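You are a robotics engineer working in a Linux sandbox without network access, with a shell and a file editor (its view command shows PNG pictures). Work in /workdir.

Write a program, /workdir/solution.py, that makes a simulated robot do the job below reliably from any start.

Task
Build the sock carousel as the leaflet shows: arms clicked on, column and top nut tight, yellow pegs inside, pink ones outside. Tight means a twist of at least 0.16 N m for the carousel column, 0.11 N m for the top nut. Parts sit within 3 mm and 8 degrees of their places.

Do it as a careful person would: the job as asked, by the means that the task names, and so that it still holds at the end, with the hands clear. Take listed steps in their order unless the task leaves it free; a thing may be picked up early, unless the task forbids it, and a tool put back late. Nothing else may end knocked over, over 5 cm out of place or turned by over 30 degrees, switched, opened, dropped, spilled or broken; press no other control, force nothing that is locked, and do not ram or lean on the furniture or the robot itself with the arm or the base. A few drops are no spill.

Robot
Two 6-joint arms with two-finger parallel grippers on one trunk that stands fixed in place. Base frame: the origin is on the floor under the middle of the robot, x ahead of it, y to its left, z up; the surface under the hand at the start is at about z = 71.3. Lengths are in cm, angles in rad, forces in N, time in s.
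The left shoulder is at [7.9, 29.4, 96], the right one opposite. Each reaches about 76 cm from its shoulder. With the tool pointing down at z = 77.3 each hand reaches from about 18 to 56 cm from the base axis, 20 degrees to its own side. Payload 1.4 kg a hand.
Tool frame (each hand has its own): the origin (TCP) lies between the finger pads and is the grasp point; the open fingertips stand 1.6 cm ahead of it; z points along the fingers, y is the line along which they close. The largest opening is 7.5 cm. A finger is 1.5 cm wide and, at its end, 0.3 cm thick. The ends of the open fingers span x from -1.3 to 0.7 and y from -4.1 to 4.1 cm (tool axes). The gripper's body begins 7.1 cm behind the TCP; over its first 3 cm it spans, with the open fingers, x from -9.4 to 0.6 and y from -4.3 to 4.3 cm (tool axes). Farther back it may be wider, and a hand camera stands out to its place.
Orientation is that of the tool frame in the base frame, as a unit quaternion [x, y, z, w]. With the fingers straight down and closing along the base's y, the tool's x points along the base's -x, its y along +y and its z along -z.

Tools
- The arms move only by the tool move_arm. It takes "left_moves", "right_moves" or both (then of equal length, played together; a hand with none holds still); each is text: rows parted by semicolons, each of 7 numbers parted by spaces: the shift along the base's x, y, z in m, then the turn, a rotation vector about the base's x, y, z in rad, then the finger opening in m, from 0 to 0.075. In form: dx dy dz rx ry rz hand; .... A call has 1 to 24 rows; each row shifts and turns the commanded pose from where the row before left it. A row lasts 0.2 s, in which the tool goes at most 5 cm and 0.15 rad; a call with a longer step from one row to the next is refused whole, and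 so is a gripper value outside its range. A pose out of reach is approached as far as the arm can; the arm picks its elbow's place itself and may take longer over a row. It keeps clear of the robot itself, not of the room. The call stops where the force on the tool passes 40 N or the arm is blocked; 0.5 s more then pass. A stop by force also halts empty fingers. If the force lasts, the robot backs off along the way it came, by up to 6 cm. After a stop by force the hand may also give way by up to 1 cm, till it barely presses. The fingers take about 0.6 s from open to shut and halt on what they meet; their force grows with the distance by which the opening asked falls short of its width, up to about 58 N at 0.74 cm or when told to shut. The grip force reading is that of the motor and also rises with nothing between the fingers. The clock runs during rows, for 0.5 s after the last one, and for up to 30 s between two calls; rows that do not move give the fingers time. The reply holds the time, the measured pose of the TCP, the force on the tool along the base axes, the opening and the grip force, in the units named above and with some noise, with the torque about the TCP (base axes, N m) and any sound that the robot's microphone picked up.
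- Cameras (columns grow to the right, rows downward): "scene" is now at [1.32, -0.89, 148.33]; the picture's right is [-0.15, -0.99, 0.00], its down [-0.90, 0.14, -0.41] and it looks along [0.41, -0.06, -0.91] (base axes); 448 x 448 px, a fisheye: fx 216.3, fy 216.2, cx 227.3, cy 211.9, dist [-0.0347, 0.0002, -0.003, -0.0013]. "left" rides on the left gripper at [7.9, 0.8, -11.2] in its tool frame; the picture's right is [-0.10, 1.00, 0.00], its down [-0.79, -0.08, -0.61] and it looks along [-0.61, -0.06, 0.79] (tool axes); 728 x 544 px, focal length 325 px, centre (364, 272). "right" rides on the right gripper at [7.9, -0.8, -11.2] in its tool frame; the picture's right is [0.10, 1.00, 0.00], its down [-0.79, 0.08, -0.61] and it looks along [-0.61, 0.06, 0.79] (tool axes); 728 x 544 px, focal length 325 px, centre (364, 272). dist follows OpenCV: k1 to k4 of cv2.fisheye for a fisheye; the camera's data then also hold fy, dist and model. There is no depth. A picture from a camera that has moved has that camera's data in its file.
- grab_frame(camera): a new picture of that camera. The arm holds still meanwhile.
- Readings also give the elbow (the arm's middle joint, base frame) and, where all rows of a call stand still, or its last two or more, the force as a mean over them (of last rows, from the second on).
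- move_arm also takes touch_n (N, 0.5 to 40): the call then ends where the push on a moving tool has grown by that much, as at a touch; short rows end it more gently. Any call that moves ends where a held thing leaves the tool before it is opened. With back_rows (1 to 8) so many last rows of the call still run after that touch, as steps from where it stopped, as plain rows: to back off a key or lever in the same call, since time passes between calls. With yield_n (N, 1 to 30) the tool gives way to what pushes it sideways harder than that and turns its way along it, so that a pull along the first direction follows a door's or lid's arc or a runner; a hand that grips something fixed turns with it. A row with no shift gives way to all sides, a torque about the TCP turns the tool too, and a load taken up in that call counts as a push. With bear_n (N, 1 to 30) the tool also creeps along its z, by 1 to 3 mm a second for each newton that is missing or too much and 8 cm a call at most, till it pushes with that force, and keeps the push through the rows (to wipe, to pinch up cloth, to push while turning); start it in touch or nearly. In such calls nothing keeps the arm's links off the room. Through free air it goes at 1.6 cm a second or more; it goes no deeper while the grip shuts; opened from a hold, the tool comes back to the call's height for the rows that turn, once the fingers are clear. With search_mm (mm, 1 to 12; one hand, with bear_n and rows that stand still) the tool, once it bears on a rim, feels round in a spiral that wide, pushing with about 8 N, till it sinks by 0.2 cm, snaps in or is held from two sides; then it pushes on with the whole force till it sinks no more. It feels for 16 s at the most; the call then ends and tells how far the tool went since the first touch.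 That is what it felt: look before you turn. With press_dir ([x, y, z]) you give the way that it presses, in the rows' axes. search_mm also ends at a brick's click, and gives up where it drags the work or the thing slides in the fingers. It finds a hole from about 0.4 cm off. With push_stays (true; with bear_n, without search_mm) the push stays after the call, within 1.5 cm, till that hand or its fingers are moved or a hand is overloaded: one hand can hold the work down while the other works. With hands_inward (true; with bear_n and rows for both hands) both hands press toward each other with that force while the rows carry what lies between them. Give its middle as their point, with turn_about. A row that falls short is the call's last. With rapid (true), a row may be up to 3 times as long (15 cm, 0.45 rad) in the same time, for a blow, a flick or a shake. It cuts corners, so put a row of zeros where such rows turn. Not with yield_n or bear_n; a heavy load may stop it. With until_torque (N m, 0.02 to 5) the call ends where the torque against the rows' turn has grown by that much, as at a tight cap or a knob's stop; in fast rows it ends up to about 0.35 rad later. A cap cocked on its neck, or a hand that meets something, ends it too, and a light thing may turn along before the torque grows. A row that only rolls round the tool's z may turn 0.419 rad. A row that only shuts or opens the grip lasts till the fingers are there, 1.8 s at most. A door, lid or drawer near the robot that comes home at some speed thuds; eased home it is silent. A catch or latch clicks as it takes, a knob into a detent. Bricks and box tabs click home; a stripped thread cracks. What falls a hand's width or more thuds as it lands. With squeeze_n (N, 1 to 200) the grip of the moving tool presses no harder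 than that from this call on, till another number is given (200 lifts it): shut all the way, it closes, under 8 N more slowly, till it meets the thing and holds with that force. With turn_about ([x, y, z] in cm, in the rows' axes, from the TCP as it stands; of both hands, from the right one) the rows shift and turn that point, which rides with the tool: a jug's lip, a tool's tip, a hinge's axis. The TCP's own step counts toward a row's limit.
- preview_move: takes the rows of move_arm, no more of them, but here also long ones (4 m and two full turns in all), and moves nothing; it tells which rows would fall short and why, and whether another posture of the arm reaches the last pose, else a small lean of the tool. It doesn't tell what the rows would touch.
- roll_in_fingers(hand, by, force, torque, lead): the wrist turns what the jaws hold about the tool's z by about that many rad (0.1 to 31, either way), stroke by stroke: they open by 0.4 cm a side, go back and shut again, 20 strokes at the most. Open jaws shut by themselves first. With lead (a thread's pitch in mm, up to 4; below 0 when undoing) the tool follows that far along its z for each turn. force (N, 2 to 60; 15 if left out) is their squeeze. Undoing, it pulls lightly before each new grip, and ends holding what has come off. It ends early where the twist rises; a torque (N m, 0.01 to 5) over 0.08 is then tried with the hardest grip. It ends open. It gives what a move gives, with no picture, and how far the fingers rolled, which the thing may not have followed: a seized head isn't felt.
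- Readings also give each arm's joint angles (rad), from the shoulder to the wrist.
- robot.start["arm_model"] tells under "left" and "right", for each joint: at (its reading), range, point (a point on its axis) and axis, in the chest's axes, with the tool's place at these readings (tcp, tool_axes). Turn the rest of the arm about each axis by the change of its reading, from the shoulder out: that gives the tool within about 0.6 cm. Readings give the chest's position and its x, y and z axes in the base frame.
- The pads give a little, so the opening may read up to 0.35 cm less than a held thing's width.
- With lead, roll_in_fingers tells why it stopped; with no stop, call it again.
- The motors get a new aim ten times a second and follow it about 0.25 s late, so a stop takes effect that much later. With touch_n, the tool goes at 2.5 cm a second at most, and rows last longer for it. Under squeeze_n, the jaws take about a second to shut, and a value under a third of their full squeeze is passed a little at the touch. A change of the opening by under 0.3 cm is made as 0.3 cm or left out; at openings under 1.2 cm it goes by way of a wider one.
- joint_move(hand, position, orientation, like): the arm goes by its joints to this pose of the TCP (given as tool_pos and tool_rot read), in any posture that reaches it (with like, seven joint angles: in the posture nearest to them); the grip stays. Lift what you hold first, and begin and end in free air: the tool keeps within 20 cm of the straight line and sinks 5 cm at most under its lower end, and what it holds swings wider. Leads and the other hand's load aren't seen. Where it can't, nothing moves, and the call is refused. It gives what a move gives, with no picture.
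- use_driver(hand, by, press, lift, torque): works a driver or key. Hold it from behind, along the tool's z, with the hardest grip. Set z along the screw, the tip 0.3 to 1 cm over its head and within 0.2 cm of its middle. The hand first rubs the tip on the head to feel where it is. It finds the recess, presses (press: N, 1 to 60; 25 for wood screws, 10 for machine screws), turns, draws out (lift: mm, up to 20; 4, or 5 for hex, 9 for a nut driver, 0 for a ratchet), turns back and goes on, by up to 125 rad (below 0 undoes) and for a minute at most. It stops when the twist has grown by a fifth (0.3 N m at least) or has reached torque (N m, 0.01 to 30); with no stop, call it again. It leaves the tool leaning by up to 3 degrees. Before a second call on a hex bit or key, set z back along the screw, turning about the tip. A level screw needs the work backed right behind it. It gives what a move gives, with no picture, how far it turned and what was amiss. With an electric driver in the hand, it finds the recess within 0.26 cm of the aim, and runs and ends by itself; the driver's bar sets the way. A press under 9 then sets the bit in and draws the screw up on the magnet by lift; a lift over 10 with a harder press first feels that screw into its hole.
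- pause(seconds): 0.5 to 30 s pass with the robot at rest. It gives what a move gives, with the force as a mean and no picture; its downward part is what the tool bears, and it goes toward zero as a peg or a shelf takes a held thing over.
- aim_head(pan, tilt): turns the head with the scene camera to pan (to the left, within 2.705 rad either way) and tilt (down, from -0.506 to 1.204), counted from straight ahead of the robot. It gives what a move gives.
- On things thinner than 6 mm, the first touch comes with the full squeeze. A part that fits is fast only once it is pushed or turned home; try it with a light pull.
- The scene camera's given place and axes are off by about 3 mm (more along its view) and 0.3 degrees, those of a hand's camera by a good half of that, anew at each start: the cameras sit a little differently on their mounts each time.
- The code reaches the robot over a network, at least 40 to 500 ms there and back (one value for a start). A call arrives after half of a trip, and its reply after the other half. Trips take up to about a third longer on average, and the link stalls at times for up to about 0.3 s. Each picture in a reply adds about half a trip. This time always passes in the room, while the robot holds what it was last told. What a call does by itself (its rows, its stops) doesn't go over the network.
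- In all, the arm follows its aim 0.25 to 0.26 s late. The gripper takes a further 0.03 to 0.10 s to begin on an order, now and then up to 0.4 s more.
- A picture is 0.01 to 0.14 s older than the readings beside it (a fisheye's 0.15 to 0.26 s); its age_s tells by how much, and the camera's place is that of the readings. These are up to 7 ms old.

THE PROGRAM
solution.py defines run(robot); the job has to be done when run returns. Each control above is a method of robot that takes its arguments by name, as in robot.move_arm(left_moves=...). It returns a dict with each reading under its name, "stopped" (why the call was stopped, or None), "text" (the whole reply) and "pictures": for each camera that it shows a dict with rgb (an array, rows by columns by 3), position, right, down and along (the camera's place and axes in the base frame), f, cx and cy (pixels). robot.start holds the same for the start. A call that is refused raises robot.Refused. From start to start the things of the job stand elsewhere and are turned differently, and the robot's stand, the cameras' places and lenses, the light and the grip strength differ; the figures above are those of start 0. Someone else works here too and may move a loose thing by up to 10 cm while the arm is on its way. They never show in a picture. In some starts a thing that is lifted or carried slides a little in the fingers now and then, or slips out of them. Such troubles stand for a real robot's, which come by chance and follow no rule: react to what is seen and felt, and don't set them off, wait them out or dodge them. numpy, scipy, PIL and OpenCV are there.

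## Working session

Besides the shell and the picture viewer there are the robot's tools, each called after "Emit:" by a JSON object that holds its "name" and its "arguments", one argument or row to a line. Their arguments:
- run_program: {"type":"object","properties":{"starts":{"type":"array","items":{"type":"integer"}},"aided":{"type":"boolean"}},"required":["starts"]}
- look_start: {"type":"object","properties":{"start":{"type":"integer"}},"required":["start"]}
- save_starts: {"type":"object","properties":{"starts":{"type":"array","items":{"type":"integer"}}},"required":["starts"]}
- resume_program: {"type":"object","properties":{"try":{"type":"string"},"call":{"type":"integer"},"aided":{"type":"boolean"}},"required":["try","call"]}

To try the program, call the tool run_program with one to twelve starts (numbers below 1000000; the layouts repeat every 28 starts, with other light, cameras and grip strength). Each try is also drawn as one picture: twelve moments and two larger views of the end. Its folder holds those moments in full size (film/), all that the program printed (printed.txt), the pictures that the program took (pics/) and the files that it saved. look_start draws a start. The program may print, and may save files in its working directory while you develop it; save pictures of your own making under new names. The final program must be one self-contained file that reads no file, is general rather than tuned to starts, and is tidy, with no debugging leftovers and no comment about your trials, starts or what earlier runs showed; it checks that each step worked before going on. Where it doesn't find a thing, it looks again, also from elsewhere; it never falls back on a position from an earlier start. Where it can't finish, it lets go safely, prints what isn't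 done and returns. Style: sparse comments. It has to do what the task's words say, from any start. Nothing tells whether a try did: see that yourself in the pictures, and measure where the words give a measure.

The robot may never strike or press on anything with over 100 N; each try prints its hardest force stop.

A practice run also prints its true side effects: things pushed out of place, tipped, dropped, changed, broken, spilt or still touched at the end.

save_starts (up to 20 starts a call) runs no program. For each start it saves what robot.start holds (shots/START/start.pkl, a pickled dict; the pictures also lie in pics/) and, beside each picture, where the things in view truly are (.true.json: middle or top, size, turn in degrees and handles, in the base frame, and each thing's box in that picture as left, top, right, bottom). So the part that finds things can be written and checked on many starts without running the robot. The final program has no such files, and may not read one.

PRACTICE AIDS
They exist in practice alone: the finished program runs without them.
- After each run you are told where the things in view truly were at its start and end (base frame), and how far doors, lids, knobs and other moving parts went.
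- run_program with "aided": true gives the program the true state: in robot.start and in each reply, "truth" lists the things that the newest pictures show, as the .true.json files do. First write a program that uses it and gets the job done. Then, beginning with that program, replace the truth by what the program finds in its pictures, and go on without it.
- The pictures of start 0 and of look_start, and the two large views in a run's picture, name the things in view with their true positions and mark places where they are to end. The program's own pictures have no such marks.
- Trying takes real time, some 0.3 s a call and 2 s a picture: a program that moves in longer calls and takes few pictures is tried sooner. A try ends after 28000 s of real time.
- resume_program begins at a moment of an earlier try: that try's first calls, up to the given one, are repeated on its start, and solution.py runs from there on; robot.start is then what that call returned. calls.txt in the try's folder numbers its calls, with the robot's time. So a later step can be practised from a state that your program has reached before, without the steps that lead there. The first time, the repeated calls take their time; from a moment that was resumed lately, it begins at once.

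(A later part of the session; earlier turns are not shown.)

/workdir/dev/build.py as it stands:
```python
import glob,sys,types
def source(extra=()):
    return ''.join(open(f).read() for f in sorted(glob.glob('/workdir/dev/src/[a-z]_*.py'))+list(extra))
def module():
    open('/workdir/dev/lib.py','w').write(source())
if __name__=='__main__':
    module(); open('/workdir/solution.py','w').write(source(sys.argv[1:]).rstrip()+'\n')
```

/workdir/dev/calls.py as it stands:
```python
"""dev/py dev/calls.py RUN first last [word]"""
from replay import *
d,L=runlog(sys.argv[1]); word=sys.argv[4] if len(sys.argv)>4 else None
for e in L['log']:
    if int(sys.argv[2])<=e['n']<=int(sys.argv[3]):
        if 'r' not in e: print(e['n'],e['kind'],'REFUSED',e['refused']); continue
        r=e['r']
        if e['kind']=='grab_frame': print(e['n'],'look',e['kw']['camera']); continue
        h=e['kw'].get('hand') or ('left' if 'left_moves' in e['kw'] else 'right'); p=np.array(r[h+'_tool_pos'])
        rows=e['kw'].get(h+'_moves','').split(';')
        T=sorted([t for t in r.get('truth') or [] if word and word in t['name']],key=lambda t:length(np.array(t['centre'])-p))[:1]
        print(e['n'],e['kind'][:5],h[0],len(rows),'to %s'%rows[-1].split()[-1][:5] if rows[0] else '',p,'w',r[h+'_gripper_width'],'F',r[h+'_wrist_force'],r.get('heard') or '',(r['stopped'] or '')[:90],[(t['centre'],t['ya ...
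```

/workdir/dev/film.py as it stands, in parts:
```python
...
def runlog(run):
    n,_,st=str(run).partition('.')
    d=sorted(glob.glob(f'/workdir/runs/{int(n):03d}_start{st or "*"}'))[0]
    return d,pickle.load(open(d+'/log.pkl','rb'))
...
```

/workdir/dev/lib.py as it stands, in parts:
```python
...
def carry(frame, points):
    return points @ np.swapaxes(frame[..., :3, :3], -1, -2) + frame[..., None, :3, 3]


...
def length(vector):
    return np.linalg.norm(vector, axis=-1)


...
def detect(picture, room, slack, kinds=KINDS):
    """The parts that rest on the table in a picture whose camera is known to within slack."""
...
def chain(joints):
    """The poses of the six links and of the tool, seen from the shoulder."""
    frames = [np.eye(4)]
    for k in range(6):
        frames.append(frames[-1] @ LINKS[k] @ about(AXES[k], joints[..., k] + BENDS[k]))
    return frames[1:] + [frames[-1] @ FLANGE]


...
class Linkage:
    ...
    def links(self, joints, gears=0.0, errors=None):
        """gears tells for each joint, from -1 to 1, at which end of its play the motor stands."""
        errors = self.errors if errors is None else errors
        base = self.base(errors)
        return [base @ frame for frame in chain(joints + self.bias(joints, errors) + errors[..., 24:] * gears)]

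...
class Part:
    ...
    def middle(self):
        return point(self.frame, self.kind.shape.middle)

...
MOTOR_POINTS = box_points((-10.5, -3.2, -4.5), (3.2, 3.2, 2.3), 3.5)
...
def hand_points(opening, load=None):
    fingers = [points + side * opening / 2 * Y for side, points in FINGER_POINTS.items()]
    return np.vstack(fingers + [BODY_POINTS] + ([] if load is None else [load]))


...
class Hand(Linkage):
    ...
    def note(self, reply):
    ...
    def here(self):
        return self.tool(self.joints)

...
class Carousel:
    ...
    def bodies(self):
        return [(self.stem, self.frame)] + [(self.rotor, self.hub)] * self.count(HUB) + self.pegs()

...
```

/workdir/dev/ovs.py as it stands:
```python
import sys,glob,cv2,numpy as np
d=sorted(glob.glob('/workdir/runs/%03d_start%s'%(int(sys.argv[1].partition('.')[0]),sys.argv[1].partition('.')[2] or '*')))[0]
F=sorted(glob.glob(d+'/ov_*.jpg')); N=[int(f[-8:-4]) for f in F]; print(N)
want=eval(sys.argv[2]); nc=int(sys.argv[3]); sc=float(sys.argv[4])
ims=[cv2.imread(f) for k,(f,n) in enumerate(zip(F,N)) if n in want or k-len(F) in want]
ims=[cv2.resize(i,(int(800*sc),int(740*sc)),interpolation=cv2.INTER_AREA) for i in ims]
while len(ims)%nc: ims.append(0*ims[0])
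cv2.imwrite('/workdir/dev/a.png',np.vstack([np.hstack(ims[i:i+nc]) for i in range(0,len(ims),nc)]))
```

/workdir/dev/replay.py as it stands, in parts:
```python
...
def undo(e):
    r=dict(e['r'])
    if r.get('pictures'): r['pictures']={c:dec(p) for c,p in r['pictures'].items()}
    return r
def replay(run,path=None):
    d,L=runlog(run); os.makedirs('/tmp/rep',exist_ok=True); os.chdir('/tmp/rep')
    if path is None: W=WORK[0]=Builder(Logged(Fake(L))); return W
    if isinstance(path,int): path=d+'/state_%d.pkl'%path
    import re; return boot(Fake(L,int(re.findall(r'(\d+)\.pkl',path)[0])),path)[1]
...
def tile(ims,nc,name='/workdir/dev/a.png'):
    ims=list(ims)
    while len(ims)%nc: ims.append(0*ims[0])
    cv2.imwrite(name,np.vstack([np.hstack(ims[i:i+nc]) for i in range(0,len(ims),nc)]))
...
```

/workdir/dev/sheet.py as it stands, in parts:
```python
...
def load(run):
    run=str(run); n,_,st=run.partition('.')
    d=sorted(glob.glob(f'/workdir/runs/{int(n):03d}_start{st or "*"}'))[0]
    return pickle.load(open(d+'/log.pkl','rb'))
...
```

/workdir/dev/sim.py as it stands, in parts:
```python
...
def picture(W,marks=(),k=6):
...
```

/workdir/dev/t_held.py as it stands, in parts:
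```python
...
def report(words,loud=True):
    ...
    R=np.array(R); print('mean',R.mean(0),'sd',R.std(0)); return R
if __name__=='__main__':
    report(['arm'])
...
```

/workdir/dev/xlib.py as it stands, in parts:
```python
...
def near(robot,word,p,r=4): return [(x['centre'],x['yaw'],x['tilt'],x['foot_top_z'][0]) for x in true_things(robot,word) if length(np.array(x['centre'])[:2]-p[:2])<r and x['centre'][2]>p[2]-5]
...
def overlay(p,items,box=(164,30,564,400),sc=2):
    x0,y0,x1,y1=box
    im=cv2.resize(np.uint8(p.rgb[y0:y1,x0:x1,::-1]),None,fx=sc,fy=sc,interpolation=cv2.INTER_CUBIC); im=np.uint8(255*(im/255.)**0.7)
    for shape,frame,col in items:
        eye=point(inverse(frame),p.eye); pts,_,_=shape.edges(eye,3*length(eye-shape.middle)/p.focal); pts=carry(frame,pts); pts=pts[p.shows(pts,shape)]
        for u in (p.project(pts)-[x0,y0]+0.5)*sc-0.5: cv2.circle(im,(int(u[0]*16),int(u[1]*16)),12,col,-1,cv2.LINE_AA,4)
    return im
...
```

```bash
cd /workdir && cat > dev/t_held2.py <<'EOF'
from t_held import *
import replay as RP
def find_edges(picture, pixels, normals, reach):
    steps = np.arange(-reach - 2, reach + 2.01, 0.5)
    along = np.c_[-normals[:, 1], normals[:, 0]]
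    profile = 0
    for side in (-1, 0, 1):
        at = np.float32(pixels[:, None] + steps[:, None] * normals[:, None] + side * along[:, None])
        profile = profile + cv2.remap(picture.rgb, at[..., 0], at[..., 1], cv2.INTER_LINEAR) / 3
    def rises(p): return length((p[:, 4:] - p[:, :-4]))
    rise, steps = rises(profile) * 95 / picture.light, steps[2:-2]
    peak = np.zeros_like(rise)
    peak[:, 1:-1] = (rise[:, 1:-1] >= rise[:, :-2]) & (rise[:, 1:-1] > rise[:, 2:])
    best = (rise * peak * np.exp(-0.8 * (steps / reach) ** 2)).argmax(1).clip(1, len(steps) - 2)
    rows = np.arange(len(best))
    a, b, c = (rises(profile*np.abs(profile)**(G-1))[rows, best + k] for k in (-1, 0, 1))
    return steps[best] + (0.25 * (a - c) / np.minimum(a - 2 * b + c, -1e-6)).clip(-0.8, 0.8), (rise * peak)[rows, best]
if __name__=='__main__':
    RP.find_edges=find_edges
    for G in map(float,sys.argv[2:]):
        for w in sys.argv[1].split(','):
            print(G,w,end=' '); R=report([w],False); print('      along',np.sort(R[:,0]))
EOF
(dev/py dev/t_held2.py yellow 1 2 3 > /tmp/o1 2>&1 & dev/py dev/t_held2.py pink 1 2 3 > /tmp/o2 2>&1; wait); cat /tmp/o1 /tmp/o2
```

```text
1.0 yellow mean [-0.03 -0.08  0.14  0.87  0.96  0.02 -0.17] sd [0.4  0.4  0.17 0.15 0.02 0.11 0.27]
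      along [-1.39 -0.19 -0.17 -0.12 -0.07 -0.06  0.03  0.03  0.05  0.06  0.08  0.11  0.12  0.17  0.19  0.69]
2.0 yellow mean [ 0.48  0.45  0.17  0.8   0.96  0.04 -0.13] sd [0.42 0.44 0.16 0.14 0.02 0.09 0.25]
      along [-0.07 -0.    0.04  0.06  0.11  0.12  0.36  0.38  0.4   0.48  0.76  0.79  0.83  1.03  1.14  1.24]
3.0 yellow mean [ 0.4   0.37  0.23  0.78  0.95  0.03 -0.06] sd [0.67 0.69 0.2  0.15 0.03 0.09 0.27]
      along [-1.34 -0.42 -0.2  -0.05 -0.02  0.11  0.42  0.46  0.55  0.55  0.88  0.92  0.99  1.15  1.2   1.2 ]
1.0 pink mean [-0.14 -0.14  0.12  0.89  0.92  0.02 -0.22] sd [0.14 0.22 0.08 0.06 0.04 0.09 0.24]
      along [-0.31 -0.28 -0.28 -0.27 -0.24 -0.22 -0.2  -0.16 -0.16 -0.16 -0.15 -0.02 -0.01 -0.01  0.02  0.23]
2.0 pink mean [ 0.1   0.05  0.1   0.83  0.93 -0.   -0.19] sd [0.23 0.26 0.05 0.07 0.03 0.08 0.18]
      along [-0.23 -0.15 -0.13 -0.1  -0.08 -0.01  0.03  0.05  0.08  0.08  0.12  0.14  0.37  0.39  0.4   0.63]
3.0 pink mean [ 0.18  0.15  0.11  0.83  0.93 -0.02 -0.17] sd [0.22 0.25 0.07 0.06 0.03 0.08 0.19]
      along [-0.1  -0.05 -0.04 -0.03  0.01  0.03  0.05  0.07  0.13  0.17  0.36  0.39  0.39  0.42  0.55  0.56]
```

```bash
cd /workdir && dev/py dev/calls.py 51.0 66 112 column | cut -c1-250; grep -h "stroke" runs/051_start[2489]/trace.txt | awk 'NR%9==1' | cut -c1-120 | head; grep -h "dip.*" runs/051_start6/trace.txt | tail -1 | cut -c1-200
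```

```text
66 move_ l 3 to 0.038 [22.11 18.56 81.47] w 3.89 F [0.3, 1.2, -1.5]   [([20.5, 18.5, 75.6], -178.0, 91)]
67 look left
68 move_ l 4 to 0.045 [21.45 17.3  81.95] w 4.59 F [-1.8, 2.6, 0.6]   [([20.5, 18.5, 75.6], -178.0, 91)]
69 look left
70 move_ l 8 to 0.045 [20.36 18.98 78.96] w 4.59 F [-0.7, -0.4, 0.9]   [([20.5, 18.5, 75.6], -178.0, 91)]
71 look left
72 move_ l 3 to 0.045 [20.21 19.18 78.66] w 4.59 F [-1.5, -2.3, 2.4]   [([20.5, 18.5, 75.6], -178.0, 91)]
73 joint l 1  [20.24 19.09 78.61] w 4.59 F [0.0, -0.8, -0.8]   [([20.5, 18.5, 75.6], -178.0, 91)]
74 move_ l 6 to 0.045 [20.22 19.13 78.6 ] w 4.59 F [0.0, -1.0, 0.8]   [([20.5, 18.5, 75.6], -178.0, 91)]
75 joint l 1  [20.21 19.11 78.6 ] w 4.59 F [-0.7, -0.5, -0.8]   [([20.5, 18.5, 75.6], -178.0, 91)]
76 move_ l 6 to 0.045 [20.22 19.12 78.6 ] w 4.59 F [0.6, 0.1, -0.2]   [([20.5, 18.5, 75.6], -178.0, 91)]
77 joint l 1  [20.21 19.11 78.6 ] w 4.59 F [-0.5, -1.8, -0.6]   [([20.5, 18.5, 75.6], -178.0, 91)]
78 move_ l 6 to 0.045 [20.2  19.11 78.6 ] w 4.59 F [0.3, -1.5, -0.1]   [([20.5, 18.5, 75.6], -178.0, 91)]
79 joint l 1  [20.2 19.1 78.6] w 4.59 F [0.3, 0.2, -0.4]   [([20.5, 18.5, 75.6], -178.0, 91)]
80 move_ l 1 to 0.000 [20.22 19.16 78.71] w 0.0 F [-0.2, 0.3, 1.0]   [([20.2, 18.6, 75.6], -178.0, 91)]
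81 move_ l 2 to 0.038 [20.2  19.15 78.72] w 3.81 F [-0.2, 1.3, 0.9]   [([20.2, 18.6, 75.6], -178.0, 91)]
82 move_ l 6 to 0.038 [20.49 18.86 82.65] w 3.81 F [0.2, 1.3, -0.9]   [([20.2, 18.6, 75.6], -178.0, 91)]
83 look left
84 move_ l 8 to 0.045 [21.74 15.56 81.58] w 4.51 F [-1.6, 2.9, 1.0]   [([20.2, 18.6, 75.6], -178.0, 91)]
85 look left
86 move_ l 7 to 0.045 [20.21 17.24 78.43] w 4.51 F [-1.6, 1.0, 1.0]   [([20.2, 18.6, 75.6], -178.0, 91)]
87 move_ l 5 to 0.045 [21.38 16.17 79.22] w 4.51 F [0.2, -0.1, -2.2]   [([20.2, 18.6, 75.6], -178.0, 91)]
88 look left
89 move_ l 4 to 0.045 [20.19 17.62 77.23] w 4.51 F [0.3, -0.4, 1.9]   [([20.2, 18.6, 75.6], -178.0, 91)]
90 joint l 1  [20.22 17.58 77.23] w 4.51 F [-0.3, 0.1, -0.1]   [([20.2, 18.6, 75.6], -178.0, 91)]
91 move_ l 4 to 0.045 [20.11 17.59 76.97] w 4.51 F [1.3, 0.3, -0.2]   [([20.2, 18.6, 75.6], -178.0, 91)]
92 move_ l 1 to 0.000 [20.11 17.57 76.96] w 2.96 F [0.8, -0.2, -0.8]   [([20.2, 18.6, 75.6], -179.0, 91)]
93 move_ l 3 to 0.000 [20.51 17.19 80.8 ] w 2.96 F [0.0, 0.3, -3.5]   [([20.5, 18.1, 79.4], 179.0, 89)]
94 move_ l 24 to 0.000 [42.64  8.79 91.02] w 2.96 F [0.8, 1.1, 1.6]   [([43.6, 8.8, 90.1], -141.0, 4)]
95 move_ l 3 to 0.000 [41.03 10.01 82.2 ] w 2.96 F [0.0, 0.0, 1.1]   [([42.1, 10.1, 81.4], -141.0, 5)]
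96 look left
97 move_ l 5 to 0.000 [41.9   9.4  80.88] w 2.96 F [-1.1, 0.7, 1.7]   [([42.8, 9.2, 80.0], -142.0, 4)]
98 move_ l 5 to 0.000 [42.24  8.92 81.7 ] w 2.96 F [0.8, 0.2, -2.0]   [([43.3, 8.9, 80.8], -142.0, 2)]
99 move_ l 4 to 0.000 [42.01  9.15 81.57] w 2.96 F [1.7, -0.2, -1.7]   [([43.1, 9.2, 80.7], -141.0, 2)]
100 move_ l 2 to 0.000 [42.33  9.01 80.73] w 2.96 F [-2.5, 1.5, 2.2]   [([43.3, 8.8, 80.0], -141.0, 2)]
101 move_ l 2 to 0.038 [42.32  8.98 80.76] w 3.85 F [0.2, -0.3, 0.4]   [([43.1, 8.9, 79.9], -141.0, 0)]
102 move_ l 2 to 0.038 [40.68  9.28 81.15] w 3.85 F [2.0, -1.1, -2.8]   [([43.1, 8.9, 79.9], -141.0, 0)]
103 move_ l 4 to 0.038 [36.65  9.85 82.97] w 3.85 F [2.3, -1.1, -2.9]   [([43.1, 8.9, 79.9], -141.0, 0)]
104 look left
105 move_ l 17 to 0.045 [42.75  9.43 87.36] w 4.55 F [-6.1, 3.2, -0.9]   [([43.1, 8.9, 79.9], -141.0, 0)]
106 look left
107 move_ l 7 to 0.045 [43.17  8.76 84.06] w 4.55 F [2.0, -0.5, 1.3]   [([43.1, 8.9, 79.9], -141.0, 0)]
108 move_ l 4 to 0.045 [42.79  9.   84.2 ] w 4.55 F [2.5, -0.6, -0.7]   [([43.1, 8.9, 79.9], -141.0, 0)]
109 look left
110 move_ l 3 to 0.045 [43.24  8.71 82.06] w 4.55 F [0.6, 0.8, 1.8]   [([43.1, 8.9, 79.9], -141.0, 0)]
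111 move_ l 1 to 0.000 [43.27  8.71 81.94] w 3.03 F [4.1, -2.1, 4.6]   [([43.1, 8.9, 79.9], -141.0, 0)]
112 move_ l 2 to 0.042 [43.17  8.75 81.67] w 4.25 F [1.3, -0.5, 1.2]   [([43.1, 8.9, 79.9], -141.0, 0)]
[98] stroke True 1.58 [-0.13 -0.15  0.06] [ 2.  -0.6  3.4] 3.01 [-0.38 -0.19 -0.08]  [([28.6, 16.6, 82.5], -123.0, 0, 76
[502] stroke True 1.61 [-0.05  0.1   0.04] [ 2.2 -2.2  4. ] 2.88 [-0.13 -0.23 -0.1 ]  [([28.6, 16.6, 88.4], 20.0, 0, 87.
[98] stroke True 1.60 [ 0.05 -0.03  0.08] [ 1.9 -1.6  2.3] 3.04 [-0.05 -0.03 -0.08]  [([28.9, 16.9, 82.4], 171.0, 0, 76.
[1128] stroke True 1.59 [ 0.01 -0.11  0.09] [ 3.1 -1.9  1.1] 2.88 [-0.22 -0.35 -0.23]  [([28.9, 16.9, 88.3], -168.0, 0, 
[103] stroke True 1.60 [ 0.1  -0.26  0.03] [3.9 1.4 0.2] 2.99 [ 0.04 -0.02 -0.27]  [([41.0, -8.5, 82.3], -151.0, 0, 76.4
[369] stroke True 1.62 [-0.02 -0.03  0.08] [3.9 1.2 2. ] 2.90 [ 0.23 -0.32 -0.08]  [([41.0, -8.3, 88.2], -121.0, 0, 87.2
[124] stroke True 1.65 [-0.22  0.02  0.08] [ 3.5 -2.5  0.6] 2.97 [-0.3  -0.29 -0.44]  [([38.4, 6.6, 82.2], -150.0, 0, 76
[463] stroke True 1.66 [0.01 0.07 0.03] [ 3.2 -3.2  1.3] 2.91 [-0.34 -0.35 -0.11]  [([38.4, 6.6, 88.2], 97.0, 0, 87.2)]
[591] dip -0.41 [-6.  -7.6 15.5] [([25.4, 22.6, 89.6], -11.0, 19, 87.5)]
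```

```bash
cd /workdir && cat > /tmp/w.py <<'EOF'
import pickle,re
DB=pickle.load(open('/tmp/helddb.pkl','rb')); out={}
for c in DB:
    e=[e for e in c['log'] if e['n']==c['grasp']+1][0]; out.setdefault(c['kind'],[]).append('%.0f:%.2f'%(c['lean']*57.3,e['r'][c['hand']+'_gripper_width']))
for k,v in out.items(): print(k,*v)
EOF
python3 /tmp/w.py; cat > /tmp/b.py <<'EOF'
from replay import *
d,L=runlog('51.0'); E={e['n']:e for e in L['log']}
for n in (72,74,89):
    print(n,[l for l in E[n]['r']['text'].split('\n') if 'reach' in l or 'body' in l])
for n in (63,64,65,70,72,74,86,89,91):
    W=replay('51.0',43); h=W.hands[0]
    if 'left_tool_pos' not in E[n]['r']: continue
    h.note(undo(E[n])); links=[h.shoulder@f for f in chain(h.reading)]
    for name,P in dict(hand=carry(links[-1],hand_points(h.width)),motor=carry(links[4],MOTOR_POINTS)).items():
        Q=P[P[:,2]<88]; print(n,name,Q[Q[:,0].argmin()] if len(Q) else '',P[P[:,0].argmin()],end=' ')
    print('wrist',links[3][:3,3],links[4][:3,3],'true-read',(h.here-links[-1])[:3,3])
EOF
dev/py /tmp/b.py
```

```text
column 68:2.71 -50:2.48 -50:2.50 -50:2.48 -50:2.49
hub 40:5.59 20:5.64 20:5.69 30:5.50 20:5.52
arm 20:1.70 10:1.70 20:1.72 30:1.70 0:1.72 -15:1.72 10:1.72 40:1.72 40:1.72 40:1.72 40:1.72 40:1.70 30:1.70 40:1.70 10:1.73 20:1.70 10:1.70 0:1.73 20:1.70 20:1.71 0:1.71 20:1.71 30:1.71
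nut 52:2.87 30:2.88 52:2.88 20:2.85 20:2.86
yellow peg 20:1.28 20:1.28 20:1.31 40:1.30 20:1.28 10:1.32 40:1.32 40:1.36 10:1.29 20:1.29 10:1.33 10:1.31 20:1.32 10:1.32 30:1.32 30:1.29
pink peg 20:1.28 40:1.32 20:1.31 50:1.31 10:1.32 20:1.32 20:1.32 40:1.28 10:1.33 20:1.31 20:1.29 30:1.89 10:1.32 20:1.29 30:1.29 10:1.32
72 ["left hand out of reach, approached as far as the arm can: row 1 (row 1: the arm would meet the robot's body; short by 0.6 cm and 0.017 rad)"]
74 ["left hand out of reach, approached as far as the arm can: row 1 (row 1: the arm would meet the robot's body; short by 0.8 cm and 0.017 rad)"]
89 ["left hand out of reach, approached as far as the arm can: row 4 (row 4: the arm would meet the robot's body; short by 0.5 cm and 0.0 rad)"]
63 hand [17.74 19.63 83.25] [17.74 19.63 83.25] 63 motor [34.44 10.48 87.86] [20.12 13.99 91.2 ] wrist [26.09 13.57 99.76] [25.02 14.45 92.45] true-read [ 0.55 -0.16 -0.19]
64 hand [17.75 19.65 83.28] [17.75 19.65 83.28] 64 motor [34.48 10.54 87.87] [20.16 14.02 91.24] wrist [26.14 13.61 99.79] [25.05 14.5  92.48] true-read [ 0.55 -0.15 -0.19]
65 hand [18.21 19.29 84.88] [18.21 19.29 84.88] 65 motor  [20.44 13.8  92.97] wrist [ 26.23  13.55 101.66] [25.31 14.3  94.32] true-read [ 0.5  -0.14 -0.17]
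70 hand [16.31 11.66 82.08] [16.31 11.66 82.08] 70 motor [27.67  1.47 87.44] [19.03 10.97 92.23] wrist [ 25.7    8.34 100.28] [23.94 10.27 93.31] true-read [ 0.51 -0.36 -0.28]
72 hand [16.17 11.87 81.8 ] [16.17 11.87 81.8 ] 72 motor [27.54  1.71 87.2 ] [18.88 11.21 91.95] wrist [ 25.52   8.62 100.02] [23.79 10.52 93.04] true-read [ 0.51 -0.36 -0.27]
74 hand [16.18 11.83 81.75] [16.18 11.83 81.75] 74 motor [27.54  1.68 87.2 ] [18.87 11.19 91.91] wrist [ 25.5    8.61 100.  ] [23.78 10.5  93.02] true-read [ 0.51 -0.36 -0.27]
86 hand [16.61  9.73 81.58] [16.61  9.73 81.58] 86 motor [25.02  3.4  87.12] [21.2   7.74 90.8 ] wrist [28.87  4.05 97.15] [26.22  7.05 90.87] true-read [ 0.58 -0.35 -0.45]
89 hand [16.36  6.37 80.46] [16.36  6.37 80.46] 89 motor [24.67  3.94 86.33] [20.77  8.35 89.84] wrist [28.32  4.8  96.44] [25.8   7.66 90.04] true-read [ 0.6  -0.35 -0.42]
91 hand [16.41 10.18 80.24] [16.41 10.18 80.24] 91 motor [22.69  6.24 87.92] [20.72  8.45 89.63] wrist [28.22  4.98 96.32] [25.74  7.77 89.88] true-read [ 0.6  -0.35 -0.42]
```

```bash
cd /workdir && grep -n -A60 '^\[551\] move' runs/051_start6/trace.txt | cut -c1-200 | head -42; dev/py dev/calls.py 51.6 585 622 nut | cut -c1-200; dev/py dev/ovs.py 51.6 "[590]" 1 1 >/dev/null; cp dev/a.png dev/b.png; dev/py dev/film.py 51.6 "[565,590,592]" 3 0.8 >/dev/null
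```

```text
342:[551] move nut 1.97 left [0.91] [0.41] [2.85] 0 [68.46  0.99 75.03]
343-[553] confirm nut 0.78 105.86 0.75 [ 0.21  0.73 -0.05 -0.    0.    0.04] [ 0.2  -0.07 -0.05]
344-[555] confirm nut 0.69 107.00 0.67 [ 0.09  0.02 -0.13  0.   -0.    0.03] [ 0.64 -0.26 -0.13]
345-[559] pick miss [-0.5   0.18 -0.3   0.01  0.03  0.  ]
346-[563]    held 0.61 73.00 [1.8  0.03 1.04]
347-   [563] met 0.79/36 0.68/635 dz -0.04 spun [-0.05 -0.    0.15] [ -0.1   0.3 163.5] [(163.0, 0)]  ERR nut lean 52 along -0.03 prior -0.03 lat 0.24
348-[563]    miss [  9.54 -12.27  -4.86  -0.4   -6.    -0.  ]
349-[570]    held 0.74 66.00 [1.53 0.04 1.21]
350-   [570] met 0.78/62 0.51/733 dz -0.04 spun [-0.06 -0.04  0.06] [  0.5   0.8 163.7] [(163.0, 0)]  ERR nut lean 52 along 0.28 prior 0.28 lat 0.19
351-[570]    miss [-1.02 -4.94  0.37 -1.54 -2.18  0.  ]
352-[577]    held 0.68 67.00 [ 1.51 -0.01  1.24]
353-   [577] met 0.81/57 0.43/721 dz 0.12 spun [-0.05  0.01 -0.  ] [  1.1   0.6 163.5] [(163.0, 0)]  ERR nut lean 52 along 0.16 prior 0.13 lat 0.26
354-[577]    miss [  2.69 -17.78   1.61  -3.93  -2.89   0.  ]
355-[584]    held 0.67 67.00 [ 1.52 -0.    1.22]
356-   [584] met 0.66/65 0.59/716 dz -0.00 spun [-0.06 -0.02  0.01] [  0.9  -0.1 162.9] [(163.0, 0)]  ERR nut lean 52 along 0.13 prior 0.13 lat 0.10
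357-[584]    miss [  2.03 -20.24   1.09  -4.32  -2.98  -0.  ]
358-[591] dip -0.41 [-6.  -7.6 15.5] [([25.4, 22.6, 89.6], -11.0, 19, 87.5)]
359-   [592] met 0.89/80 0.73/699 dz -0.07 spun [-0.02 -0.03  0.09] [  0.3  -0.1 164.2] [(163.0, 0)]  ERR nut lean 52 along 0.32 prior 0.31 lat 0.10
360-[592] sunk -0.49 [0. 0. 0.]
361-[594]    held 0.69 67.00 [ 1.5  -0.    1.23]
362-   [594] met 0.90/101 0.69/624 dz -0.04 spun [-0.15 -0.04  0.09] [ -0.1  -0.1 164. ] [(163.0, 0)]  ERR nut lean 52 along 0.23 prior 0.21 lat 0.08
363-[594]    miss [ -9.23 -38.81  -3.47 -11.52  -6.11   0.  ]
364-[601]    held 0.63 68.00 [ 1.52 -0.01  1.19]
365-   [601] met 0.39/113 0.40/616 dz 0.02 spun [-0.08 -0.01  0.06] [  0.    0.  163.7] [(157.0, 0)]  ERR nut lean 52 along 0.14 prior 0.17 lat 0.27
366-[601]    miss [  9.23 -29.46   3.36  -6.14  -4.54  -0.  ]
367-[608]    held 0.58 69.00 [1.52 0.   1.25]
368-[608] TROUBLE the carousel is not where it was
369-[611]    held 0.63 69.00 [1.44 0.   1.32]
370-[622] TROUBLE row 1 steps farther than a row can; nothing moved
371-[623] move nut 6.70 right [0.91] [0.41] [0.] None [68.18  2.87 75.03]
372-[627] confirm nut 0.07 108.00 0.00 [ 0.01  0.02 -0.   -0.    0.   -0.  ] [ 0.  0. -0.]
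373-[627] TROUBLE the nut is not where it was
374-[634] search nut 0 1
375-[636] search nut 1 1
376-[636] move nut 1.21 right [0.7] [0.24] [2.85] 0 [44.38 19.85 75.  ]
377-[641] confirm nut 0.16 105.81 0.00 [-0.15 -0.07 -0.01  0.    0.   -0.  ] [ 0.01  0.02 -0.01]
378-[641] TROUBLE the nut is not where it was
379-[648] search nut 1 1
380-[648] move nut 1.33 left [0.35] [0.06] [2.85] 0 [50.46  9.52 75.  ]
381-[650] confirm nut 0.11 104.00 0.00 [-0.16 -0.01 -0.    0.    0.   -0.  ] [ 0. -0. -0.]
382-[650] TROUBLE the nut is not where it was
383-[657] search nut 0 1
585 move_ l 12 to 0.000 [25.88 22.55 90.68] w 2.88 F [-1.6, -1.9, 3.4]   [([25.1, 22.6, 89.4], -12.0, 14)]
586 move_ l 12 to 0.000 [25.92 22.66 90.74] w 2.88 F [1.1, -0.5, 1.2]   [([25.1, 22.7, 89.4], -11.0, 14)]
587 move_ l 12 to 0.000 [25.93 22.68 90.73] w 2.88 F [-0.5, -2.5, 1.8]   [([25.1, 22.7, 89.4], -10.0, 13)]
588 move_ l 12 to 0.000 [25.95 22.69 90.76] w 2.88 F [1.2, 0.9, 0.9]   [([25.2, 22.7, 89.4], -10.0, 13)]
589 move_ l 12 to 0.000 [25.9  22.64 90.75] w 2.88 F [0.5, -0.7, 1.6]   [([25.1, 22.7, 89.4], -10.0, 13)]
590 move_ l 12 to 0.000 [25.92 22.63 90.76] w 2.88 F [1.3, 0.4, 1.6]   [([25.1, 22.7, 89.4], -9.0, 13)]
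591 move_ l 4 to 0.000 [26.33 22.75 90.98] w 2.88 F [-6.0, -7.6, 15.5]   [([25.4, 22.6, 89.6], -11.0, 19)]
592 look left
593 move_ l 2 to 0.000 [26.1  23.42 92.  ] w 2.88 F [-1.8, 0.2, -1.3]   [([25.0, 23.4, 90.6], -10.0, 25)]
594 look left
595 move_ l 22 to 0.000 [24.73 23.06 90.62] w 2.88 F [-0.8, 1.2, 1.4]   [([23.8, 23.2, 89.3], -10.0, 12)]
596 move_ l 13 to 0.000 [24.58 22.84 90.39] w 2.88 F [-2.0, 1.7, -0.3]   [([23.6, 23.0, 89.0], -10.0, 14)]
597 move_ l 14 to 0.000 [24.57 22.75 90.15] w 2.88 F [0.1, -0.3, -0.3]   [([23.6, 22.9, 88.8], -10.0, 14)]
598 move_ l 14 to 0.000 [24.63 22.94 90.03] w 2.88 F [-0.8, -2.8, -1.5]   [([23.7, 23.0, 88.7], -9.0, 14)]
599 move_ l 16 to 0.000 [24.58 22.85 90.09] w 2.88 F [-0.3, -1.6, -0.2]   [([23.6, 23.0, 88.7], -9.0, 14)]
600 move_ l 14 to 0.000 [24.61 22.89 90.11] w 2.88 F [0.2, -1.5, 0.2]   [([23.6, 23.0, 88.8], -9.0, 14)]
601 look left
602 move_ l 15 to 0.000 [24.76 23.09 89.93] w 2.88 F [-1.0, -1.6, -1.5]   [([23.8, 23.3, 88.6], -10.0, 14)]
603 move_ l 14 to 0.000 [24.74 23.11 90.11] w 2.88 F [-0.1, -2.2, -0.6]   [([23.8, 23.2, 88.8], -10.0, 14)]
604 move_ l 14 to 0.000 [24.6  22.86 90.12] w 2.88 F [-0.8, -2.1, -0.7]   [([23.6, 23.0, 88.8], -11.0, 14)]
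605 move_ l 15 to 0.000 [24.66 22.94 90.07] w 2.88 F [-1.4, -1.6, -1.4]   [([23.7, 23.1, 88.7], -11.0, 14)]
606 move_ l 15 to 0.000 [24.61 22.89 90.11] w 2.88 F [-0.8, -0.6, -0.6]   [([23.7, 23.0, 88.8], -11.0, 14)]
607 move_ l 15 to 0.000 [24.63 22.96 90.04] w 2.88 F [0.4, -1.1, -1.5]   [([23.7, 23.0, 88.7], -10.0, 14)]
608 look left
609 move_ l 7 to 0.000 [24.32 24.93 93.7 ] w 2.88 F [-0.2, -1.1, -2.9]   [([23.3, 24.8, 92.3], -9.0, 23)]
610 move_ l 22 to 0.000 [67.06  3.04 75.57] w 2.88 F [-6.0, 2.7, 1.6]   [([66.7, 3.3, 75.3], -62.0, 6)]
611 look left
612 move_ l 13 to 0.000 [68.21  2.54 75.86] w 2.88 F [3.9, -2.9, 8.9]   [([68.0, 2.8, 75.7], -62.0, 8)]
613 move_ l 12 to 0.000 [68.21  2.45 76.23] w 2.88 F [2.9, -1.3, 5.9]   [([68.0, 2.8, 76.0], -63.0, 8)]
614 move_ l 12 to 0.000 [68.32  2.66 76.12] w 2.88 F [1.1, -0.7, 7.9]   [([68.1, 3.0, 75.9], -63.0, 9)]
615 move_ l 6 to 0.000 [68.4   2.76 75.99] w 2.88 F [3.2, -2.1, 11.5]   [([68.2, 3.0, 75.8], -63.0, 9)]
616 move_ l 2 to 0.040 [68.4   2.76 76.01] w 4.08 F [2.4, -1.9, 12.3]   [([68.3, 3.0, 75.0], -72.0, 0)]
617 move_ l 3 to 0.040 [66.6   2.63 75.7 ] w 4.03 F [7.0, -3.4, -0.7]   [([68.3, 3.0, 75.0], -72.0, 0)]
618 move_ l 5 to 0.040 [62.18  4.01 76.35] w 3.94 F [6.4, -3.8, -0.1]   [([63.8, 4.5, 75.3], -72.0, 8)]
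619 look left
620 move_ l 24 to 0.040 [ 26.22  40.54 100.63] w 3.94 F [3.7, 0.9, 1.3]   [([26.1, 41.3, 98.2], -40.0, 55)]
621 joint l 1  [ 26.22  40.57 100.62] w 3.94 F [0.2, -0.3, -0.1]   [([26.1, 41.3, 98.2], -40.0, 55)]
622 move_arm REFUSED row 1 steps farther than a row can; nothing movedTraceback (most recent call last):
  File "/workdir/dev/ovs.py", line 8, in <module>
    cv2.imwrite('/workdir/dev/a.png',np.vstack([np.hstack(ims[i:i+nc]) for i in range(0,len(ims),nc)]))
                                     ~~~~~~~~~^^^^^^^^^^^^^^^^^^^^^^^^^^^^^^^^^^^^^^^^^^^^^^^^^^^^^^^^
    return _nx.concatenate(arrs, 0, dtype=dtype, casting=casting)
           ~~~~~~~~~~~~~~~^^^^^^^^^^^^^^^^^^^^^^^^^^^^^^^^^^^^^^^
ValueError: need at least one array to concatenate
```

View /workdir/dev/b.png

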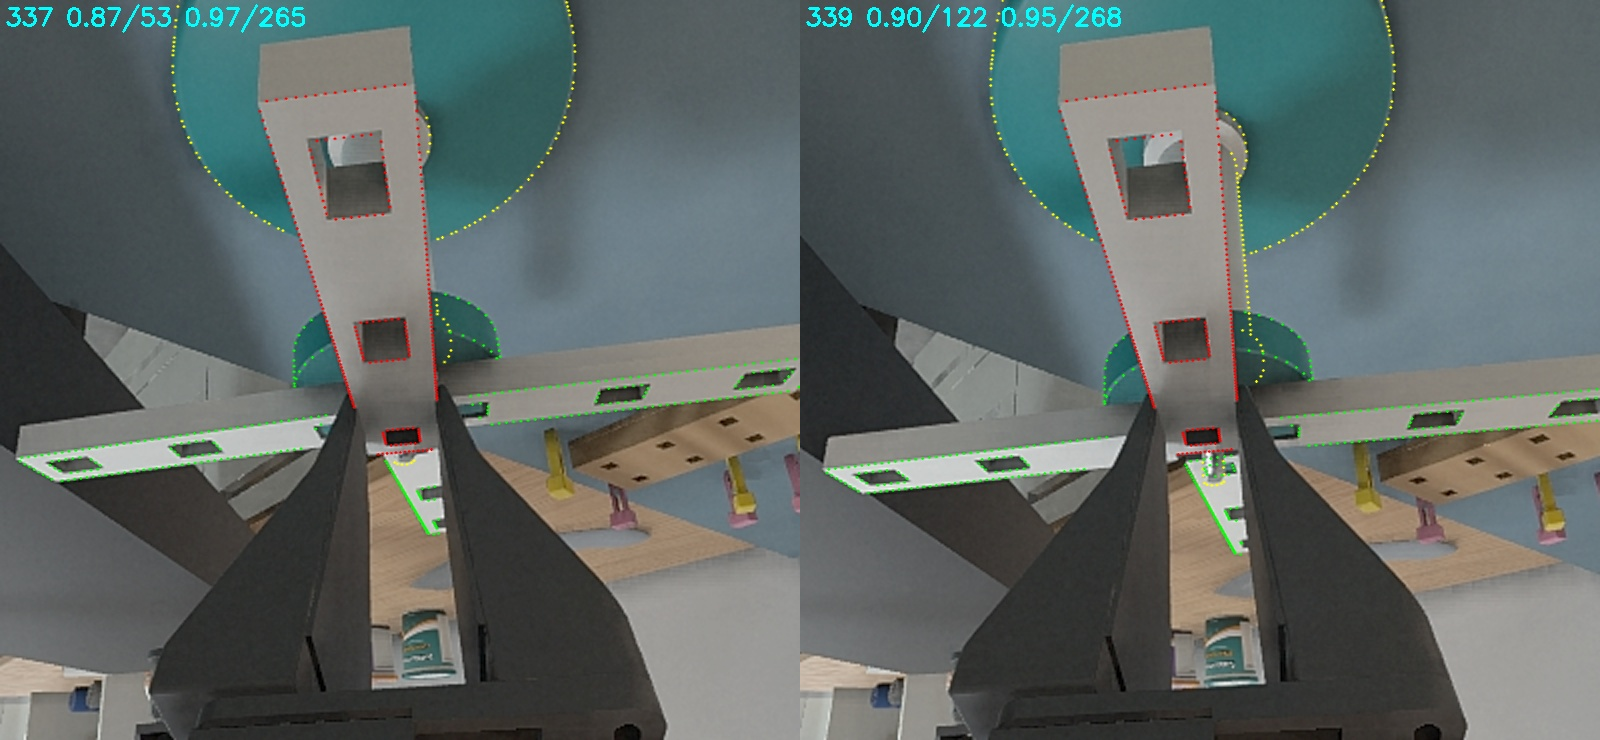

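```bash
cd /workdir && grep -E '^\[(52[89]|53[0-9]|540)\]' runs/051_start6/trace.txt | cut -c1-170; grep -E '^\[(68[3-9]|69[0-9]|70[0-5])\]' runs/051_start8/trace.txt | cut -c1-170; dev/py dev/film.py 51.6 "[530,534,540]" 3 0.7 >/dev/null; cp dev/a.png dev/b.png;  dev/py dev/film.py 51.8 "[686,689,697]" 3 0.7 > /dev/null; python3 -c "
import cv2,numpy as np
cv2.imwrite('dev/a.png',np.vstack([cv2.imread('dev/b.png'),cv2.imread('dev/a.png')]))"
```

```text
[528] dragged [([67.8, 3.7, 75.0], -68.0, 0, 74.0)]
[528] move yellow peg 6.17 left [-0.56] [0.16] [1.38] None [61.61  0.64 76.65]
[530] confirm yellow peg 0.36 56.29 0.00 [ 0.56 -0.45  0.14  0.    0.    0.07] [-0.35  0.2   0.14]
[530] TROUBLE the yellow peg is not where it was
[530] move yellow peg 6.00 left [-0.47] [0.11] [1.38] None [61.61  0.64 76.65]
[532] confirm yellow peg 0.49 58.30 0.00 [ 0.12  0.13 -0.23  0.    0.   -0.01] [ 0.81 -0.45 -0.23]
[532] TROUBLE the yellow peg is not where it was
[532] move yellow peg 6.00 left [-0.47] [0.11] [1.38] None [61.61  0.64 76.65]
[534] confirm yellow peg 0.33 58.53 0.00 [-0.35  0.25 -0.01  0.    0.    0.15] [ 0.03 -0.02 -0.01]
[534] TROUBLE the yellow peg is not where it was
[534] move yellow peg 6.30 right [-0.56] [0.16] [1.98] None [61.61  0.64 76.65]
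[540] confirm yellow peg 0.39 60.67 0.00 [-0.32 -0.46 -0.03  0.    0.   -0.1 ] [ 0.05  0.09 -0.03]
[540] TROUBLE the yellow peg is not where it was
[540] move nut 9.77 left [0.91] [0.41] [0.] None [67.83  3.64 75.02]
[683]    arm 0.94 77.00 [-0.   -0.    0.02  0.    0.    0.  ]
[683] inspect pink peg 0 -0.01 met 0.97 28.87 colour 0.99 0.38
[683] move pink peg 5.49 right [0.17] [2.54] [1.98] 2 [ 46.22 -20.46  76.65]
[685] confirm pink peg 0.00 0.00 0.00 [ 0. -0.  0.  0.  0.  0.] [0. 0. 0.]
[685] TROUBLE the pink peg is not where it was
[686] move pink peg 6.19 right [0.17] [2.54] [1.98] 2 [ 46.22 -20.46  76.65]
[688] confirm pink peg 0.00 0.00 0.00 [ 0. -0.  0.  0.  0.  0.] [0. 0. 0.]
[688] TROUBLE the pink peg is not where it was
[689] move pink peg 5.91 right [0.17] [2.54] [1.98] 2 [ 46.22 -20.46  76.65]
[691] confirm pink peg 0.00 0.00 0.00 [-0.  0.  0.  0.  0. -0.] [0. 0. 0.]
[691] TROUBLE the pink peg is not where it was
[697] search pink peg 1 1
[697] move pink peg 6.19 right [0.52] [2.94] [1.98] 2 [ 46.24 -20.4   76.65]
[699] confirm pink peg 0.98 55.14 0.91 [ 0.02  0.06  0.   -0.   -0.   -0.02] [-0.   -0.01  0.01]
[701] confirm pink peg 0.95 66.90 0.91 [ 0.05 -0.03  0.   -0.   -0.    0.03] [-0. -0.  0.]
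[702] pick miss [ 0.02  0.01  0.03  0.   -0.01  0.  ]
```

View /workdir/dev/a.png

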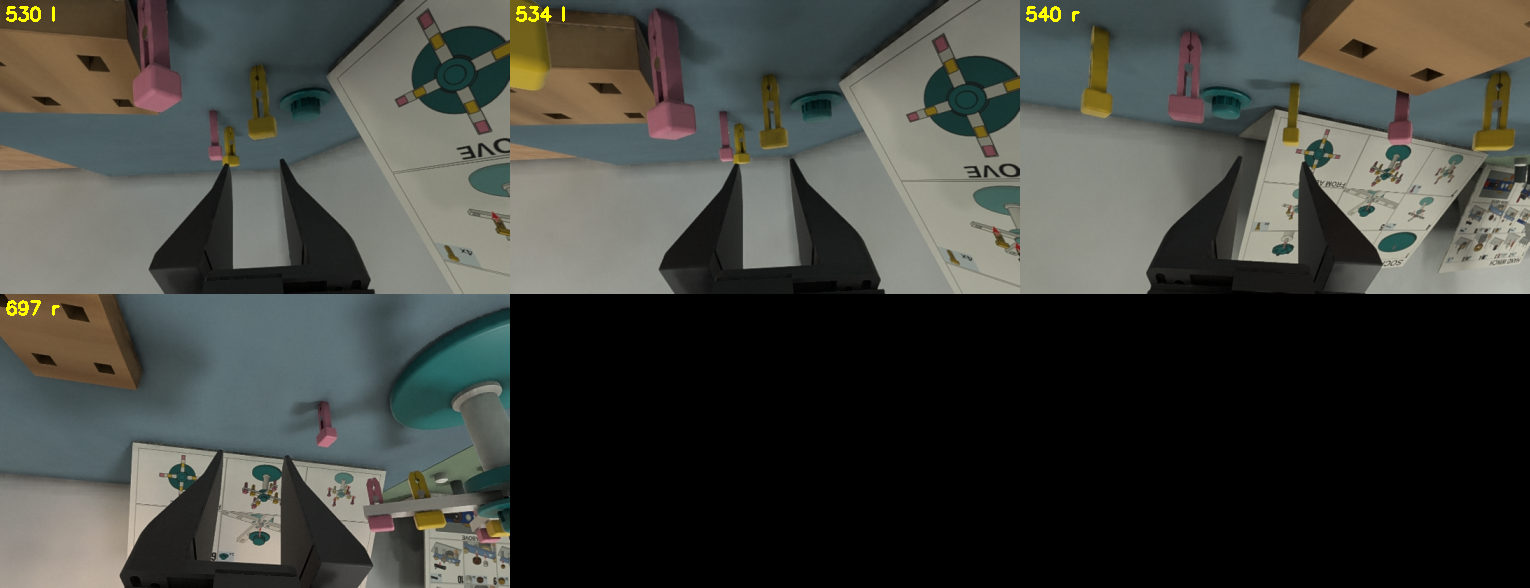

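```bash
cd /workdir && cat > /tmp/b.py <<'EOF'
from replay import *
ims=[]
for run,st,n,xy in (('51.6',528,530,(61.6,.6)),('51.6',528,540,(61.6,.6)),('51.8',683,685,(46.2,-20.4))):
    W,h,p=at(run,st,n); part=min(W.map.parts,key=lambda q:length(q.middle[:2]-xy))
    print(run,n,h.here[:3,3],h.here[:3,2],h.joints,near(W.robot,'peg',part.middle,3),[ (s.kind.name,round(s.score,2),s.frame[:3,3]) for s in detect(p,W.room,0.25)])
    ims.append(overlay(p,[(q.kind.shape,q.frame,(0,0,255) if q is part else (0,255,0)) for q in W.map.parts]+[(s,f,(255,255,0)) for s,f in W.carousel.bodies()],(0,0,728,400),1))
tile(ims,2)
EOF
dev/py /tmp/b.py
```

```text
51.6 530 [56.39  3.3  82.74] [ 0.68 -0.35 -0.64] [-0.49  0.79  1.55 -0.05 -0.04 -0.02] [([59.8, 2.7, 76.6], 74.0, 0, 74.0)] [('nut', np.float64(0.83), array([67.28,  3.54, 74.  ])), ('yellow peg', np.float64(0.84), array([59.24,  2.63, 74.  ])), ('yellow peg', np.float64(0.92), array([68.87, -7.5 , 74.  ])), ('pink peg', np.float64(0.94), array([50.94,  1.8 , 74.  ])), ('pink peg', np.float64(0.96), array([63.31, -5.41, 74.  ]))]
51.6 540 [58.47 -3.97 82.62] [ 0.36  0.72 -0.59] [ 0.32  0.91  1.35  0.12 -0.64 -0.51] [([59.8, 2.7, 76.6], 74.0, 0, 74.0)] [('nut', np.float64(0.88), array([67.74,  3.51, 74.  ])), ('yellow peg', np.float64(0.92), array([69.28, -7.9 , 74.  ])), ('yellow peg', np.float64(0.76), array([45.06,  4.36, 74.  ])), ('yellow peg', np.float64(0.97), array([59.67,  2.31, 74.  ])), ('pink peg', np.float64(0.84), array([63.73, -5.83, 74.  ])), ('pink peg', np.float64(0.68), array([51.16,  2.13, 74.  ]))]
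51.8 685 [ 46.26 -18.94  85.48] [-0.03 -0.17 -0.98] [0.23 0.65 1.44 1.11 0.15 1.88] [([47.0, -20.4, 76.6], 174.0, 0, 74.0)] []
```

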